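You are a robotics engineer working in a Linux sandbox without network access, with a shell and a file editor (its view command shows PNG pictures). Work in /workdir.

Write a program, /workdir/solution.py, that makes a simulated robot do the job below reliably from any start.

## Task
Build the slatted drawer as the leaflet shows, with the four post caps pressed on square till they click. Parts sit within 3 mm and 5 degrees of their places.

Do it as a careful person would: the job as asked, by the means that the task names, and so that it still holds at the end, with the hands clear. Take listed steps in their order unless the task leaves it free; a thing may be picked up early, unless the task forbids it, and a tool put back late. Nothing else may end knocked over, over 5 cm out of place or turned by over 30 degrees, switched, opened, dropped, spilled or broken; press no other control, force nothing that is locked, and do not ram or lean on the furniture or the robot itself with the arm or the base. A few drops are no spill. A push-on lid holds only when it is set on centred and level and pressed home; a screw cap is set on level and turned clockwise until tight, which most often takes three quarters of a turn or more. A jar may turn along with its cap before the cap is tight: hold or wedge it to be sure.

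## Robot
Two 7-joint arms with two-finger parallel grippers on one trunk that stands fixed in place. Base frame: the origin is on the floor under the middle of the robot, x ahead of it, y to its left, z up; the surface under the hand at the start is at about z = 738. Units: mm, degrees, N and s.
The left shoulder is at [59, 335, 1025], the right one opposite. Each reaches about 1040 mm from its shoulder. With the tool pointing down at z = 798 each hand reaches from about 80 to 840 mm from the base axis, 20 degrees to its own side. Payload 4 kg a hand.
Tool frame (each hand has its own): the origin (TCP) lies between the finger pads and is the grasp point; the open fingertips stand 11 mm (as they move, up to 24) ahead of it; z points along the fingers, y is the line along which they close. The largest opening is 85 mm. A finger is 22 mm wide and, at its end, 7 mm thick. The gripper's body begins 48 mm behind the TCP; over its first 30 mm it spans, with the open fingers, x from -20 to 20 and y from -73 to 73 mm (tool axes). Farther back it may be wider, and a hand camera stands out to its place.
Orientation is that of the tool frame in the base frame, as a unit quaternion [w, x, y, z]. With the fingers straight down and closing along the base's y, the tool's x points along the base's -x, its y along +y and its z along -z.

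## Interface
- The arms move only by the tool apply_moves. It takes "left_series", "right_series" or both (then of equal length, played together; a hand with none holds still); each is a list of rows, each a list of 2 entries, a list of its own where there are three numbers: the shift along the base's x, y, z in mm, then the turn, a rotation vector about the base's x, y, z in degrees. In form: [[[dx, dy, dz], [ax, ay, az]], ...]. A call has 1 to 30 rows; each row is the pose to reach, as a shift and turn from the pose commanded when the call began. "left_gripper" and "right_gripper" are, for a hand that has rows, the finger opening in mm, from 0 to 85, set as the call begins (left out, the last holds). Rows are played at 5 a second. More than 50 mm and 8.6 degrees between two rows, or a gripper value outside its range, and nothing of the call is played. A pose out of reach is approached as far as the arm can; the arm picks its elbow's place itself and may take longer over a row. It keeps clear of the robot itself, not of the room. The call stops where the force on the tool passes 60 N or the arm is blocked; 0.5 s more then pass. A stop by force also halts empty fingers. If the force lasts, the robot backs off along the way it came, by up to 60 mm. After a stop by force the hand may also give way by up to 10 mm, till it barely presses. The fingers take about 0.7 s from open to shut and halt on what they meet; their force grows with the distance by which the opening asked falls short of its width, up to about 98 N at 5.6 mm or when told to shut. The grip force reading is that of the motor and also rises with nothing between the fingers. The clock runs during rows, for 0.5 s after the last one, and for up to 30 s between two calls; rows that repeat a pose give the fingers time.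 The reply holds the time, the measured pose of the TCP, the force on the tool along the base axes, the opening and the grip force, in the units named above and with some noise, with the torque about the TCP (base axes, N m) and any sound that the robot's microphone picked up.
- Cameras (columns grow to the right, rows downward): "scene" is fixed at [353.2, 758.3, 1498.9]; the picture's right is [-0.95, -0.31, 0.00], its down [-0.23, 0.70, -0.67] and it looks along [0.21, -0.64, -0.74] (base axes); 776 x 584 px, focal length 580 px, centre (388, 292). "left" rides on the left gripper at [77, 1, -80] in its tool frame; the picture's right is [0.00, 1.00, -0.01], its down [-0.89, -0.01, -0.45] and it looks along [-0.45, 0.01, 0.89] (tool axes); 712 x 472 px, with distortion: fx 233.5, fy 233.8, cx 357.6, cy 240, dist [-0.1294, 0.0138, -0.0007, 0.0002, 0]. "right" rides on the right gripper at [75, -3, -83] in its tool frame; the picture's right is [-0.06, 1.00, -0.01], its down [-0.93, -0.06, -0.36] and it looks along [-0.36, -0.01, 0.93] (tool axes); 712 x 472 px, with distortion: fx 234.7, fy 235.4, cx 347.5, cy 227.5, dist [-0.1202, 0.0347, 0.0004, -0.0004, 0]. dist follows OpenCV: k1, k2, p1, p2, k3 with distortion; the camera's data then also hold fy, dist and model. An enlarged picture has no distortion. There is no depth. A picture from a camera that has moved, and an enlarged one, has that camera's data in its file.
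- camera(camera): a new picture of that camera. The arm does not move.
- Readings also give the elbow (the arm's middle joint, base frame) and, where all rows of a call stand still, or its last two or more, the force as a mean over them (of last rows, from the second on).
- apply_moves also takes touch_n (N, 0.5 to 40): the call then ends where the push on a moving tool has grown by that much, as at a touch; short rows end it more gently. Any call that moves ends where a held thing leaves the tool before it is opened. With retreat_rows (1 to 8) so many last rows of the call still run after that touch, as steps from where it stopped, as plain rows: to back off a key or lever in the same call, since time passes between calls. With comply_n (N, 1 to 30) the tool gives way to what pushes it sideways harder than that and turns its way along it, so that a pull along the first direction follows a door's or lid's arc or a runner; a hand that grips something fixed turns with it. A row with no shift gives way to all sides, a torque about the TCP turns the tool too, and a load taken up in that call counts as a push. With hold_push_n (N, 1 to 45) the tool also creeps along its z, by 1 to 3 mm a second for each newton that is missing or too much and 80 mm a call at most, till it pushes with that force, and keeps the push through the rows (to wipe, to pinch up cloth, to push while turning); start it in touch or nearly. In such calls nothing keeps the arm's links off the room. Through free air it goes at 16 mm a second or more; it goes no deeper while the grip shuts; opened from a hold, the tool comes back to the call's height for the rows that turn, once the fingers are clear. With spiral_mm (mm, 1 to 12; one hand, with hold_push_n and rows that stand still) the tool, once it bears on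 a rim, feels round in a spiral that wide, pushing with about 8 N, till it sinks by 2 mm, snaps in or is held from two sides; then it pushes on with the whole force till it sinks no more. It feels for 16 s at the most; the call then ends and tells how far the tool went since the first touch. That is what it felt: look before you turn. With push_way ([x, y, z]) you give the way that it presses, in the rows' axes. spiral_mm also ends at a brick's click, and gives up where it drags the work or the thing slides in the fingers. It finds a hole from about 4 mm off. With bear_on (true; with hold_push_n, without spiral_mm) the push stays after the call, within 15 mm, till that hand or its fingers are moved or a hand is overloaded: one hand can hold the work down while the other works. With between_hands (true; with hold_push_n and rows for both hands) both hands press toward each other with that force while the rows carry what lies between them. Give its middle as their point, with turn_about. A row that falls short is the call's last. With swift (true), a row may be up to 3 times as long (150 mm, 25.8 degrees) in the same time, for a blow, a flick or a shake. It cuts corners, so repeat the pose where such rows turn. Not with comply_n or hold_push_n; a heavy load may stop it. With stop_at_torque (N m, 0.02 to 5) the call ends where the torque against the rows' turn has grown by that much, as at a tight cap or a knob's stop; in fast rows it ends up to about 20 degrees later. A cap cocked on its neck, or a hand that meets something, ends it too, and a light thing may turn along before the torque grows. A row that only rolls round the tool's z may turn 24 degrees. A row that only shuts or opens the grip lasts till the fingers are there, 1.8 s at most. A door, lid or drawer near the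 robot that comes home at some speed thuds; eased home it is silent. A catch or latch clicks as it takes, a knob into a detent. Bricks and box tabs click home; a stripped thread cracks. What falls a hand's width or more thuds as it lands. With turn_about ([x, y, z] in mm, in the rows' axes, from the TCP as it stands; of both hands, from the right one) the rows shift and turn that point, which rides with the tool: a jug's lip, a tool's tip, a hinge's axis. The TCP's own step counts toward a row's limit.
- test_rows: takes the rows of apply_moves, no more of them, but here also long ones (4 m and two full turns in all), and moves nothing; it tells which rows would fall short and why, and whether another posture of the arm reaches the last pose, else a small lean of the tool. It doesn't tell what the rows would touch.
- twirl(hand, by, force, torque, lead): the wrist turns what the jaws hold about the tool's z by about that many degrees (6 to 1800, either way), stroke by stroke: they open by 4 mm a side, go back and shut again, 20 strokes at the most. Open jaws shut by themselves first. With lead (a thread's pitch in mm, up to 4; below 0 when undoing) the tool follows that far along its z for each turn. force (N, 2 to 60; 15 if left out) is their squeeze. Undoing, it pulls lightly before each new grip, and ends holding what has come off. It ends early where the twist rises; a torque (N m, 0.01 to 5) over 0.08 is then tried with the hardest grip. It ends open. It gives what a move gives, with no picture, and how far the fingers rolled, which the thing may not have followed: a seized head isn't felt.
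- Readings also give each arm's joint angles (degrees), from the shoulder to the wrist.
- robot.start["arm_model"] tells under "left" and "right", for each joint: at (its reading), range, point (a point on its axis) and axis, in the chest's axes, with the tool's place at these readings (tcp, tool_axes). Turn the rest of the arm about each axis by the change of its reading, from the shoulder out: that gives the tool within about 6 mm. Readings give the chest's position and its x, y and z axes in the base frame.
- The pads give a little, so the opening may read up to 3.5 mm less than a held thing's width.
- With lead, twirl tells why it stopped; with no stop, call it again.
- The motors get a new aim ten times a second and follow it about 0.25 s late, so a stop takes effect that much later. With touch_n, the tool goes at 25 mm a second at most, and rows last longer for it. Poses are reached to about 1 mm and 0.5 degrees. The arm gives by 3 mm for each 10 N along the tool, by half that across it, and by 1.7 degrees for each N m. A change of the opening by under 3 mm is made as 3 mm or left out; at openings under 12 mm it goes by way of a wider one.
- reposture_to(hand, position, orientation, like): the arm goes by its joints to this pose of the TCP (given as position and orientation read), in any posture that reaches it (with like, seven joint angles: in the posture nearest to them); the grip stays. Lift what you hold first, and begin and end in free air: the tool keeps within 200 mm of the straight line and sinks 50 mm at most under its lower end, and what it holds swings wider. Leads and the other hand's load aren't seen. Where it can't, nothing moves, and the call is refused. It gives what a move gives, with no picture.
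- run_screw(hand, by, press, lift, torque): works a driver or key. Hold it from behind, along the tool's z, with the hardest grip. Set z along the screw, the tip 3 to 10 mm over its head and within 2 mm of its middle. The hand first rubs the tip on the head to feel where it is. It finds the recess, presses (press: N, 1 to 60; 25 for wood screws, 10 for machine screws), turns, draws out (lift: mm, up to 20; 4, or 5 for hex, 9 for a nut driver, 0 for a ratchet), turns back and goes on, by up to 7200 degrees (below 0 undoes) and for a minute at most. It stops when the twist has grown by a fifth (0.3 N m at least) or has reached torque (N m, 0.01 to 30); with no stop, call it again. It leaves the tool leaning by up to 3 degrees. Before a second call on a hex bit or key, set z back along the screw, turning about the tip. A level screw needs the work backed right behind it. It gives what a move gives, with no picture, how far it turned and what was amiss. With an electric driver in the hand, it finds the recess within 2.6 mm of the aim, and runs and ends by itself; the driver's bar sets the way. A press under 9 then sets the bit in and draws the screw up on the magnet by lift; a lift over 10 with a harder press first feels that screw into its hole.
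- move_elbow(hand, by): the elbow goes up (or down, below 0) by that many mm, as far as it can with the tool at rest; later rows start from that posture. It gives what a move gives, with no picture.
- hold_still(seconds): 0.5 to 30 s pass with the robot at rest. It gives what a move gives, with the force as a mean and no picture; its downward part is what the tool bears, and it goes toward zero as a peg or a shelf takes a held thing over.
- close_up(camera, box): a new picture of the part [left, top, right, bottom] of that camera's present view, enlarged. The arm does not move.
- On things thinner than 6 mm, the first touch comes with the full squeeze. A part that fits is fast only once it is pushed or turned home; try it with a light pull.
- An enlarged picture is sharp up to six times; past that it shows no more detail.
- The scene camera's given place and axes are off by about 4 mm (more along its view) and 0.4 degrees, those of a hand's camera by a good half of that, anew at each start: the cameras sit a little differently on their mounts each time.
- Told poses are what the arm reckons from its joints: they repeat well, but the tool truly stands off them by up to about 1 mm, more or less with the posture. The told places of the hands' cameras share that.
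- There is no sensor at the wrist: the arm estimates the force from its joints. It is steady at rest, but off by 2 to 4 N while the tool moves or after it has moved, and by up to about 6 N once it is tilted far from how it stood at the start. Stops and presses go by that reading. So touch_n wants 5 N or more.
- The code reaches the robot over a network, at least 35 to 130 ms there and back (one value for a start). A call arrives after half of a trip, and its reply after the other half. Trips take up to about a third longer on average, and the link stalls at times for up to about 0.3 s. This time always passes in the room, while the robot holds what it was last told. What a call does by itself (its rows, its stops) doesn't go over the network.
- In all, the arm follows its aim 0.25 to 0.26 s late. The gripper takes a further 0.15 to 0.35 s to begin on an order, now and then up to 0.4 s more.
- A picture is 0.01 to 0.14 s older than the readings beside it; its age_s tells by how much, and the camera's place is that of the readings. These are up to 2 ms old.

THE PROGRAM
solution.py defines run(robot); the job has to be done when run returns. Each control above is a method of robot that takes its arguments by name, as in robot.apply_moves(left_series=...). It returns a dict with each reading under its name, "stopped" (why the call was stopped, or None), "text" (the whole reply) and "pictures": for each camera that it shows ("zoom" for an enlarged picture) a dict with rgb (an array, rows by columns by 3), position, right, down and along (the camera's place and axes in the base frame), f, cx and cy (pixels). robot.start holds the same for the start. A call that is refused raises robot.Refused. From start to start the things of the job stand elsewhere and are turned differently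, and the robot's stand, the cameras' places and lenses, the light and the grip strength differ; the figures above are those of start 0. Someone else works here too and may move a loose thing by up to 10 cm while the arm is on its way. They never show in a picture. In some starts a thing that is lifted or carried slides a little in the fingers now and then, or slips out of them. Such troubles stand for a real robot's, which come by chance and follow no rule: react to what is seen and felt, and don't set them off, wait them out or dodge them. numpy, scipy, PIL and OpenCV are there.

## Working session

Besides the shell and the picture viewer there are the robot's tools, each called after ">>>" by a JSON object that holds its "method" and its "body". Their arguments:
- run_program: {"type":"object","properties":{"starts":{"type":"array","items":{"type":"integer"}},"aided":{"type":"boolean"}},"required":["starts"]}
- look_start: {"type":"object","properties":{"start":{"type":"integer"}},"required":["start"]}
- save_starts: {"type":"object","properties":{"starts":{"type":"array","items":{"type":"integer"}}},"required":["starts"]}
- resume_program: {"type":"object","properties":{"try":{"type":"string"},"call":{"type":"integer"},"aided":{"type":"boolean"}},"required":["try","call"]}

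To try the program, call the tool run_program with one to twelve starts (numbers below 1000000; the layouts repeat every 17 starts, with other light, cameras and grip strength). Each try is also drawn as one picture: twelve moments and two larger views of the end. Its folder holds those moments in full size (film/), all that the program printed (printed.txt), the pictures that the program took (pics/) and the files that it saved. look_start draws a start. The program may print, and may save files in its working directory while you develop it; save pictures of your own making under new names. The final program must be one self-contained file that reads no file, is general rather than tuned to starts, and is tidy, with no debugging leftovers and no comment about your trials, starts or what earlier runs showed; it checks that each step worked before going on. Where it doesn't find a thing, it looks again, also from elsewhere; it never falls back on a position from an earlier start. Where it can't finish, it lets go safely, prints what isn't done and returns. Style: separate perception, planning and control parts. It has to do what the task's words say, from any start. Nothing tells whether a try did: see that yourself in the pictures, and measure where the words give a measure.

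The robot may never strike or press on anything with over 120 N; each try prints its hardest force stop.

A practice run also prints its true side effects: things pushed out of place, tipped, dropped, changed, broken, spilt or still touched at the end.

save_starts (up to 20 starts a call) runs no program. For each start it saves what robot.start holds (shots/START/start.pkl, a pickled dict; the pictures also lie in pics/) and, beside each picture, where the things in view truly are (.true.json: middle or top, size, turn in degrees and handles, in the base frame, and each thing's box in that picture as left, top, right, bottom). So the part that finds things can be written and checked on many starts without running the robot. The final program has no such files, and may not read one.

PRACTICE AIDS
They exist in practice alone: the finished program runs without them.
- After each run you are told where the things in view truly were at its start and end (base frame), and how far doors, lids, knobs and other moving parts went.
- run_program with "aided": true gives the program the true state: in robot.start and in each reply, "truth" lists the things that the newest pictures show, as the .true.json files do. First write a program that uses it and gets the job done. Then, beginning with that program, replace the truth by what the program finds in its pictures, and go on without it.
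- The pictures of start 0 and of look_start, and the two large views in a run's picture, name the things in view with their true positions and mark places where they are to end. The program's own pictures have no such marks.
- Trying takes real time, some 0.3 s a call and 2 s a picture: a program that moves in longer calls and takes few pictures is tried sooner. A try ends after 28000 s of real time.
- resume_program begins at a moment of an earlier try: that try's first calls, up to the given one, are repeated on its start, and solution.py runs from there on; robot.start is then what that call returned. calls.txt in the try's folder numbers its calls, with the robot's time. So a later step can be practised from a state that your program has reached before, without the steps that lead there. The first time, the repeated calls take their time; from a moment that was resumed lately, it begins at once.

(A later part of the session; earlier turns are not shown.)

```bash
cd /workdir && ls src dev && wc -l src/*.py && cat dev/build.sh && cat src/g_job.py
```

```text
dev:
base0.py
build.sh
col.py
collect.py
ed.py
falls.py
ins.py
lib.py
m.jpg
m.png
m1.jpg
m2.jpg
mont.py
names.py
reach.py
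rect.py
replay.py
sheet.py
sheet_a.jpg
sheet_b.jpg
state.py
states
story.sh
sum.sh
surveys.py
t1.py
t10.py
t11.py
t12.py
t13.py
t14.py
t15.py
t16.py
t17.py
t18.py
t2.py
t20.py
t21.py
t22.py
t23.py
t3.py
t4.py
t5.py
t6.py
t7.py
t8.py
t9.py
tail.py
v1.py
v2.py
x1.py
x2.py
x3.py
x4.py
x5.py
x6.py

src:
a_geometry.py
b_models.py
c_perception.py
c_strays.py
d_scene.py
e_planning.py
f_control.py
g_job.py
   158 src/a_geometry.py
   251 src/b_models.py
   529 src/c_perception.py
   179 src/c_strays.py
   245 src/d_scene.py
   441 src/e_planning.py
   166 src/f_control.py
   509 src/g_job.py
  2478 total
#!/bin/bash
# build.sh -> final solution.py ; build.sh dev [extra] -> with the development harness
cd /workdir
if [ "$1" = dev ]; then cat src/*.py dev/tail.py ${2:+dev/$2.py} > solution.py; else cat src/*.py | grep -v '^ *DEBUG(' > solution.py; fi
python3 dev/names.py; python3 -c "compile(open('solution.py').read(),'solution.py','exec')" && wc -l solution.py


# ======================================================================================
# The job
# ======================================================================================

SURVEY_HEIGHT = 1070.0
SURVEY = [(440, 520), (440, 380), (440, 235), (440, 90), (590, 110), (600, 250), (600, 390), (580, 520)]
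SURVEY_CHANGES = [(0, 0, 0), (45, -65, 25), (-35, -35, -25)]    # x, y and spin, for looking from elsewhere
NUDGES = [(0, 0), (0, 0), (1.5, 0), (-1.5, 0), (0, 1.5), (0, -1.5), (3, 0), (-3, 0), (0, 3), (0, -3)]
MOST_SETBACKS = 6       # in a row, with no further part built


def surroundings(body, margin=(40, 45, 0)):
    """The corners of the space round a body that a close look should take in."""
    return Box(body.bounds().pose, body.bounds().half + margin).corners()


class Builder:
    def __init__(self, robot):
        self.hands = [Hand(robot, "left"), Hand(robot, "right")]
        self.scene = Scene()
        self.steps = []
        self.survey_changes = itertools.cycle(SURVEY_CHANGES)
        self.rack_home = None       # where the short rack stood, while it is slid nearer

    def partner(self, hand):
        return self.hands[hand is self.hands[0]]

    def loads(self):
        return [hand.load for hand in self.hands if hand.load]

    def load_planner(self, hand):
        return Planner(self.scene, [hand], hand.load.kind, [hand.hold()])

    # ---- Getting about ----

    def travel(self, hand, goal, opening=None):
        """Takes a hand over everything on the table to `goal`, with the other hand out of the way."""
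        self.park(self.partner(hand))
        self.go(hand, goal, opening)

    def go(self, hand, goal, opening=None):
        scene, other = self.scene, self.partner(hand)
        hull = Solid.hand(max(hand.gap, opening or 0), hand.load)
        room = room_of(scene.bodies + ([other.held()] if other.load else []), other.boxes())
        floor = scene.table + 150 * scene.scale
        route = plan_route(hand.arm, hand.aim, goal, hand.joints[6], hull, room, floor)
        hand.follow(route, opening)

    def park(self, hand):
        pose = tool_pose((SURVEY[0][0], hand.arm.sign * SURVEY[0][1], SURVEY_HEIGHT), -90 * hand.arm.sign)
        if difference(hand.aim, pose)[0] > 10:
            self.go(hand, pose, None if hand.load else 30)
            hand.relax()

    # ---- Looking round ----

    def survey(self):
        """Pictures of the whole table, from other places than the last time."""
        views, (ahead, aside, spin) = [], next(self.survey_changes)
        for hand, (x, y) in itertools.product(self.hands, SURVEY):
            sign = hand.arm.sign
            pose = tool_pose((x + ahead, sign * (y + aside), SURVEY_HEIGHT), sign * (spin - 90))
            self.travel(hand, hand.arm.clamp(pose))
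            views.append(hand.look(None, hand.held().boxes() if hand.load else ()))
        return views

    def feel_bottom(self):
        """Touches the bottom's top face with shut fingers, and returns its height."""
        bottom = self.scene.bottom
        spots = [bottom.pose @ upright(-35 * np.cos(np.radians(spin)), 0, fingertip(0), spin) @ frame(rotation=FINGERS_DOWN)
                 for spin in (0, 180)]
        hand, pose = min(itertools.product(self.hands, spots), key=lambda pair: pair[0].arm.strain(pair[1]))
        self.travel(hand, raised(pose, 30), 0)
        views = [hand.look()]
        if not hand.feel(raised(pose, -20), 6, 2):
            raise Trouble("the drawer bottom is not where it was seen")
        top = hand.pose[2, 3] - fingertip(0)
        hand.follow([raised(pose, 60)])
        return top, views

    def views_round(self, hand, place, height, points=None):
        """Pictures from four sides of a place, from `height` over it."""
        sign, views = hand.arm.sign, []
        out = unit((place - hand.arm.shoulder) * (X + Y))
        aside = np.cross(Z, out)
        for spin, lean in ((-125, -10 * aside), (-80, 25 * sign * out - 15 * aside),
                           (0, -28 * aside), (125, -10 * aside)):
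            pose = tool_pose(place + height * Z, heading(out) + sign * spin, lean)
            self.travel(hand, hand.arm.clamp(pose), 30)
            views.append(hand.look(points))
        return views

    def views_round_bottom(self, hand, height):
        bottom = self.scene.bottom
        corners = np.vstack([body.bounds().corners() for body in self.scene.group(bottom)])
        return self.views_round(hand, bottom.pose[:3, 3], height, corners)

    def get_bearings(self):
        """Measures the bottom, the cameras and the table's height, then finds all other things."""
        scene = self.scene = Scene()
        for hand in self.hands:
            hand.mount = Mount()
            self.park(hand)
        views = self.survey()
        bottom = find_bottom(views, scene.table, scene.scale, 12, 0.06)
        if bottom is None:
            raise Trouble("the drawer bottom was not found")
        scene.set_bottom(bottom)
        scene.bodies += filter(None, [find_leaflet(views, scene.table)])
        for hand in self.hands[::-1]:
            views += self.views_round_bottom(hand, 170)
        top, near = self.feel_bottom()
        if not scene.calibrate(views + near, [hand.mount for hand in self.hands], top):
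            raise Trouble("the drawer bottom could not be measured")
        scene.take_stock(views)
        self.steps = building_steps(scene.bottom)

    # ---- Taking parts ----

    def seize(self, hand, part, grip):
        """Looks closely at a part and grips it. Returns the part as it lies in the tool frame."""
        scene = self.scene
        reach_in = part.top() - part.pose[2, 3] - GRIP_FLOOR[part.kind] * scene.scale
        self.travel(hand, hand.arm.clamp(raised(part.pose @ grip.pose, reach_in + LOOK)), grip.opening)
        views = [hand.look(surroundings(part))]
        if not (scene.track(part, views) and scene.pinpoint(part, views)):
            raise Trouble(f"a {part.kind} is not where it was seen")
        if not scene.grooves_agree(part, views):
            raise Trouble("a post's grooves face another way than it seemed")
        hand.follow([raised(part.pose @ grip.pose, reach_in + 5)])
        load = hand.clasp(part, grip)
        scene.move([part], hand.pose @ inverse(grip.pose) @ inverse(part.pose))
        return load

    def draw_out(self, hand, spot):
        """Lifts the held part until it is free of `spot`."""
        seated = hand.load.at(spot.pose) if spot else hand.held()
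        for force in (25, 40):
            rise = seated.foot() + clear_height(spot) - hand.held().foot()
            if rise < 3 or not hand.feel(raised(hand.aim, rise), force, 5):
                return
        raise Trouble(f"a {hand.load.kind} is stuck")

    def pick(self, hand, part, grip):
        hand.load = self.seize(hand, part, grip)
        self.scene.forget([part])
        self.draw_out(hand, part.spot)

    def let_go(self, hand):
        hand.load = None
        hand.set_fingers(hand.grip.opening)
        hand.follow([hand.arm.clamp(raised(hand.aim, 50))])

    def examine(self, hand):
        """The other hand looks from the side at how a held board has slid or turned in the fingers."""
        if hand.load.kind not in BOARDS:
            return
        other, own = self.partner(hand), inverse(hand.load.pose)
        options = [(*meeting([hand.arm, other.arm], [own, view], self.scene.table + MEETING_HEIGHT), view)
                   for view in side_views(hand.held(), hand.pads())]
        strain, pose, view = min(options, key=lambda option: option[0])
        if not np.isfinite(strain):
            return
        self.travel(hand, pose @ own)
        self.go(other, pose @ view)
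        held = hand.held()
        views = [other.look(surroundings(held, 40), hand.boxes())]
        motion = slide_in_fingers(held, hand.pads(), views)
        DEBUG("  examine", round(strain, 1), MOTION(motion, held), SHOW(views, [held], motion), CHECK(held.at(motion @ held.pose)))
        hand.load.pose = inverse(hand.pose) @ motion @ held.pose

    # ---- Putting parts in ----

    def sight(self, hand, spot):
        """Measures where `spot` and the held part are. Returns whether that part is in doubt."""
        held = hand.held()
        view = hand.look(np.vstack([held.bounds().corners(), surroundings(held.at(spot.pose))]))
        motion, doubtful = shift_in_fingers(held, hand.pads(), view)
        hand.load.pose = inverse(hand.pose) @ motion @ held.pose
        if held.kind == CAP and hole_on_top(hand.held(), [view]):
            hand.load = hand.load.turned(180 * X)
            raise Trouble("a cap is held upside down")
        if spot.base and not self.scene.track(spot.base, [view], [hand.held()]):
            raise Trouble(f"the {spot.base.kind} is not where it was seen")
        return doubtful

    def lower(self, hand, spot, nudge):
        """Feels the held part down into `spot`, and returns whether it went all the way in."""
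        seated = shifted(spot.pose, hand.pads()[:3, :2] @ nudge) @ inverse(hand.load.pose)
        radii, height = [1.2] if spot.kind in BOARDS else [1.5, 2.3, 3.2], np.inf
        hand.follow([raised(seated, clear_height(spot) - 3)])
        while True:
            hand.feel(raised(seated, -9), 6, 3)
            before, height = height, hand.held().pose[2, 3] - spot.pose[2, 3]
            DEBUG("  sunk", spot.kind, nudge, radii, "to", round(height, 1), np.round(hand.pose[:2, 3] - seated[:2, 3], 1), hand.reading("ft_force"))
            if height < 4.5:
                return True
            if height > before - 2:
                if not radii or (spot.kind in BOARDS and height > 1.3 * TAB):
                    return False
                hand.wiggle(radii.pop(0))

    def insert(self, hand, spot):
        """Lines the held part up over its spot and feels it in."""
        for attempt, nudge in enumerate(NUDGES):
            self.travel(hand, raised(spot.pose, clear_height(spot)) @ inverse(hand.load.pose))
            doubtful = self.sight(hand, spot)
            if (attempt or not doubtful) and self.lower(hand, spot, nudge):
                return
            self.draw_out(hand, spot)
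            self.examine(hand)
            if not np.isfinite(self.load_planner(hand).transfer(hand.held(), spot).cost):
                break
        raise Trouble(f"a {spot.kind} does not go in")

    def put(self, hand, spot, seat):
        """Puts the held part in `spot`, lets go and checks how it stands."""
        scene = self.scene
        hand.clicked = False
        self.insert(hand, spot)
        home = seat and (spot.kind != CAP or hand.press())
        part = Body(spot.kind, spot.pose, scene.scale, spot)
        scene.bodies.append(part)
        self.let_go(hand)
        views = [hand.look(surroundings(part))]
        stands = scene.track(part, views) and scene.confirm(part, views)
        if home and scene.grooves_agree(part, views):
            scene.built[seat] = part
        if not stands:
            raise Trouble(f"a {part.kind} does not stand as it was put")

    def press_home(self, cap):
        """Presses on a cap's top with shut fingers."""
        top = cap.pose[:3, 3] + CAP_HEIGHT * cap.scale * Z
        poses = [(hand.arm.strain(raised(pose, 30)) + abs(lean), hand, pose)
                 for hand, spin, lean in itertools.product(self.hands, range(0, 360, 30), (0, 12, -12, 24, -24))
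                 for pose in [tool_pose(top, spin, lean * turn(spin * Z) @ X) @ frame(-fingertip(0) * Z)]]
        _, hand, pose = min(poses, key=lambda option: option[0])
        self.travel(hand, raised(pose, 30), 0)
        hand.clicked = False
        hand.feel(raised(pose, -6), 6, 3)
        clicked = hand.press()
        hand.follow([raised(pose, 30)])
        if not clicked:
            raise Trouble("a cap does not click")

    def transfer(self, way):
        DEBUG("TRANSFER", way.part.kind, way.hand and way.hand.side, "tilt", way.grip and round(angle_between(way.grip.pose[:3, 2], -Z) * np.sign(way.grip.pose[2, 0] + 1e-9)), "cost", round(way.cost, 1), "seat" if way.seat else "stopover", np.round(way.spot.local[:3, 3]))
        if way.hand is None:
            if way.part.kind == CAP:
                self.press_home(way.part)
            self.scene.built[way.seat] = way.part
            return
        if not way.hand.load:
            self.pick(way.hand, way.part, way.grip)
        self.put(way.hand, way.spot, way.seat)

    # ---- Parts that fell, or that turned in the fingers ----

    def seek(self, kind, views):
        """Looks closely at what, in `views`, may be a fallen part. Returns whether it was one."""
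        scene = self.scene
        for suspect in scene.suspects(kind, views)[:3]:
            place = suspect.middle()
            close = self.views_round(self.hands[int(place[1] < 0)], place, scene.table + 185 - place[2])
            if any(scene.admit(part, close) for part in scene.suspects(kind, close, [suspect])[:2]):
                return True
        return False

    def close_in(self, hand, part, grip, blinds=()):
        """Comes at a part along the fingers, looking twice, and takes it."""
        self.go(hand, hand.arm.clamp(backed(part.pose @ grip.pose, STANDOFF)), grip.opening)
        views = [hand.look(surroundings(part, 25), blinds)]
        hand.follow([backed(part.pose @ grip.pose, 48)])
        views.append(hand.look(surroundings(part, 25), blinds))
        seen, support = fit_stray(part, views, self.scene.apart_from([part]), (3, 3, 3, 2, 2, 2), (8, 8, 8, 0, 0, 0))
        DEBUG("  close in", part.kind, round(support, 2), TWIST(inverse(part.pose @ grip.pose) @ seen.pose @ grip.pose), CHECK(part, part.pose @ grip.pose), CHECK(seen, part.pose @ grip.pose), SHOW(views, [seen], np.eye(4)))
        try:
            if support < 0.55:
                raise Trouble(f"a {part.kind} is not where it was thought to be")
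            hand.follow([backed(seen.pose @ grip.pose, 36)])
            load = hand.clasp(seen, grip)
        except Trouble:
            hand.withdraw(grip.opening, 45)
            raise
        hand.load = min(load.ways_up(), key=lambda way: way.pose[2, 2])

    def retrieve(self, stray):
        """Picks a fallen part up and puts it in or by. False if the fingers can't get at it yet."""
        way = Relay(self.scene, self.hands, stray, self.open_seats(stray.kind)).pick_up()
        if way:
            hand, grip = way
            self.park(self.partner(hand))
            self.close_in(hand, stray, grip)
            self.scene.forget([stray])
            self.draw_out(hand, None)
            self.unload(hand, self.open_seats(stray.kind))
        elif drag := plan_drag(self.scene, self.hands, stray):
            self.drag(*drag)
            raise Trouble(f"a {stray.kind} lay where the fingers could not close on it")
        return bool(way)

    def drag(self, hand, path):
        """Sets shut fingers on a part, or behind it, and takes it along over the table."""
        DEBUG("DRAG", hand.side, np.round(path[0][:3, 3]), np.round(path[-1][:3, 3]), len(path), round(angle_between(path[0][:3, 2], -Z)))
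        self.travel(hand, raised(path[0], 25), 0)
        on_top = hand.feel(raised(path[0], -5), 5)
        manner = dict(hold_push_n=6, push_way=[0, 0, -1]) if on_top else dict(touch_n=7)
        hand.play(subdivide([raised(pose, hand.aim[2, 3] - pose[2, 3]) for pose in path], 6, 2)[1:], **manner)
        DEBUG("  dragged", on_top, np.round(hand.pose[:3, 3] - path[-1][:3, 3]), hand.reading("ft_force"))
        hand.aim = hand.pose
        hand.follow([hand.arm.clamp(raised(hand.aim, 40))])

    def hand_over(self, giver, seats):
        """The other hand takes the part that `giver` holds."""
        taker, hold = self.partner(giver), giver.hold()
        relay = Relay(self.scene, self.hands, giver.held(), seats)
        way = relay.hand_over(giver, hold, 1) or relay.hand_over(giver, hold, 2)
        if not way:
            raise Trouble(f"a {giver.load.kind} cannot be held so that it goes in")
        grip, pose = way
        DEBUG("HANDOVER", giver.load.kind, giver.side, np.round(pose[:3, 3]), round(angle_between(hold.pose[:3, 2], grip.pose[:3, 2])))
        self.travel(giver, pose @ hold.pose)
        self.close_in(taker, giver.held(), grip, giver.boxes())
        giver.withdraw(hold.opening, STANDOFF)

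    def lay_down(self, hand):
        """Lays the held part on the freest place of the table."""
        scene, near = self.scene, np.array([480, 150 * hand.arm.sign])
        places = [place for radius in (125, 90, 60, 30) for place in scene.free_places(near, radius, 1)]
        pose = tool_pose((0, 0, 0), -90 * hand.arm.sign)
        hung = hand.load.at(pose @ hand.load.pose)
        pose = shifted(pose, [*[*places, near][0] - hung.middle()[:2], scene.table - hung.foot()])
        self.travel(hand, hand.arm.clamp(raised(pose, 130)))
        hand.feel(raised(pose, -10), 7)
        self.let_go(hand)

    # ---- Making room at the short rack ----

    def racked(self, kind):
        return [part for part in self.supply(kind) if part.base and part.base.kind == SHORT_RACK]

    def slide_rack(self, goal):
        """Slides the short rack over the table by a part that stands in it."""
        scene, ways = self.scene, []
        for handle in self.racked(SHORT)[:1] or self.racked(DIVIDER):
            spot = Spot(handle.kind, None, slide_motions(handle.base.pose, goal)[-1] @ handle.pose, 0)
            ways.append(Planner(scene, self.hands, handle.kind).transfer(handle, spot))
        if not ways or not np.isfinite(ways[0].cost):
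            raise Trouble("the rack cannot be slid")
        hand, handle, rack = ways[0].hand, ways[0].part, ways[0].part.base
        DEBUG("SLIDE", ways[0].cost, MOTION(goal @ inverse(rack.pose), rack))
        self.seize(hand, handle, ways[0].grip)
        start = hand.aim
        hand.play([motion @ start for motion in slide_motions(rack.pose, goal)], touch_n=14)
        scene.move(scene.group(rack), hand.aim @ inverse(start))
        self.let_go(hand)
        if not scene.track(rack, [hand.look(surroundings(rack))]) or difference(rack.pose, goal)[0] > 20:
            raise Trouble("the rack did not slide to where it should")

    def fetch_rack(self):
        """Brings the short rack nearer, if its farthest part is out of reach."""
        parts = self.racked(SHORT) + self.racked(DIVIDER)
        if len(parts) == KIT[SHORT] + KIT[DIVIDER]:
            place = rack_place(self.scene, self.hands, max(parts, key=lambda part: part.pose[0, 3]))
            if place is not None:
                self.rack_home = parts[0].base.pose if self.rack_home is None else self.rack_home
                self.slide_rack(place)

    def return_rack(self):
        if self.rack_home is not None:
            self.slide_rack(self.rack_home)
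            self.rack_home = None

    def shift_divider(self, slats):
        """Moves the tall divider to another slot, where it leaves the fingers more room at `slats`."""
        def hindered(place):
            return sum(norm(slat.pose[:2, 3] - place.pose[:2, 3]) < 55 for slat in slats)

        for divider in self.racked(DIVIDER):
            slots = [slot for slot in self.scene.stores(DIVIDER, None) if hindered(slot) < hindered(divider)]
            if slots:
                planner = Planner(self.scene, self.hands, DIVIDER)
                way = min((planner.transfer(divider, slot, None, 20 * hindered(slot)) for slot in slots),
                          key=lambda way: way.cost)
                if np.isfinite(way.cost):
                    self.transfer(way)

    # ---- The leaflet's steps ----

    def supply(self, kind):
        """The loose parts of a kind: first those that wait in the drawer, then from near to far."""
        return sorted(self.scene.loose(kind), key=lambda part: (part.base is not self.scene.bottom, part.pose[0, 3]))

    def open_seats(self, kind=None):
        """The seats still to fill in the first step that isn't done."""
        left = ([seat for seat in step if seat not in self.scene.built] for step in self.steps)
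        return [seat for seat in next(filter(None, left), []) if kind in (None, seat.kind)]

    def unload(self, hand, seats):
        """Takes the part that a hand holds toward one of `seats`, or else puts it by."""
        for _ in range(4 if hand.setbacks < 3 else 0):
            self.examine(hand)
            held, planner = hand.held(), self.load_planner(hand)
            ways = planner.next_transfers([held], seats) if seats and hand.setbacks < 2 else []
            if way := ways[0] if ways else planner.put_by(held):
                self.transfer(way)
                return
            try:
                self.hand_over(hand, seats)
            except Trouble:
                if hand.load:
                    self.lay_down(hand)
                raise
            hand = self.partner(hand)
        self.lay_down(hand)
        raise Trouble(f"there is no place in reach for a {held.kind}")

    def advance(self, seats):
        """Makes the hardest of the transfers toward `seats`, while there is the most room for it."""
        kinds, ways = sorted({seat.kind for seat in seats}), []
        if SHORT in kinds:
            self.fetch_rack()
            self.shift_divider(self.supply(SHORT)[:sum(seat.kind == SHORT for seat in seats)])
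        if DIVIDER in kinds:
            self.return_rack()
        for kind in kinds:
            own = [seat for seat in seats if seat.kind == kind]
            parts = self.supply(kind)[:len(own) if kind == SHORT else None]
            ways += Planner(self.scene, self.hands, kind).next_transfers(parts, own)
        if not ways:
            raise Trouble(f"no {kinds[0]} can be taken to its place")
        self.transfer(max(ways, key=lambda way: way.cost))

    def inspect(self):
        """Looks the drawer over from all sides; what doesn't stand right counts as not built."""
        scene = self.scene
        views = [view for hand in self.hands for view in self.views_round_bottom(hand, 235)]
        scene.track(scene.bottom, views)
        amiss = [part for part in scene.built.values() if not scene.confirm(part, views)]
        if amiss:
            raise Trouble(f"a {amiss[0].kind} does not stand right")

    def clear_hands(self):
        for hand in sorted(self.hands, key=lambda hand: bool(hand.load)):
            if hand.opening == 0 and not hand.load:
                hand.set_fingers(min(hand.gap + 14, 85))
            self.park(hand)

    def recover(self):
        """Looks the whole table over, and frees the hands of what they hold."""
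        self.clear_hands()
        views = self.survey()
        self.scene.review(views)
        self.scene.take_stock(views, self.loads())
        for hand in self.hands:
            if hand.load:
                hand.setbacks += 1
                self.unload(hand, self.open_seats(hand.load.kind))
        for kind in KIT:
            while self.scene.missing(kind) and self.seek(kind, views):
                pass

    def attempt(self):
        if self.steps:
            self.recover()
        else:
            self.get_bearings()
        while seats := self.open_seats():
            if not any(self.retrieve(stray) for stray in self.scene.strays()):
                self.advance(seats)
        self.inspect()

    def wind_up(self):
        """Puts by what the hands hold, slides the rack back and takes the hands clear."""
        for hand in self.hands:
            with suppress(Trouble):
                if hand.load:
                    self.unload(hand, [])
        for action in (self.return_rack, self.clear_hands):
            with suppress(Trouble):
                action()

    def build(self):
        """Does the job. Returns None, or the trouble that it could not get past."""
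        setbacks, most_built, last = 0, 0, None
        while setbacks < MOST_SETBACKS:
            try:
                self.attempt()
                last = None
                break
            except Trouble as trouble:
                DEBUG("TROUBLE", trouble)
                setbacks = setbacks + 1 if len(self.scene.built) <= most_built else 1
                most_built, last = max(most_built, len(self.scene.built)), trouble
        self.wind_up()
        return last


def run(robot):
    builder = Builder(robot)
    trouble = builder.build()
    if trouble:
        left = Counter(KIT) - Counter(part.kind for part in builder.scene.built.values())
        print(f"Not done: {trouble}. Not in place:", ", ".join(f"{n} x {kind}" for kind, n in left.items()))
    else:
        print("The drawer is built, and all four caps have clicked.")
```

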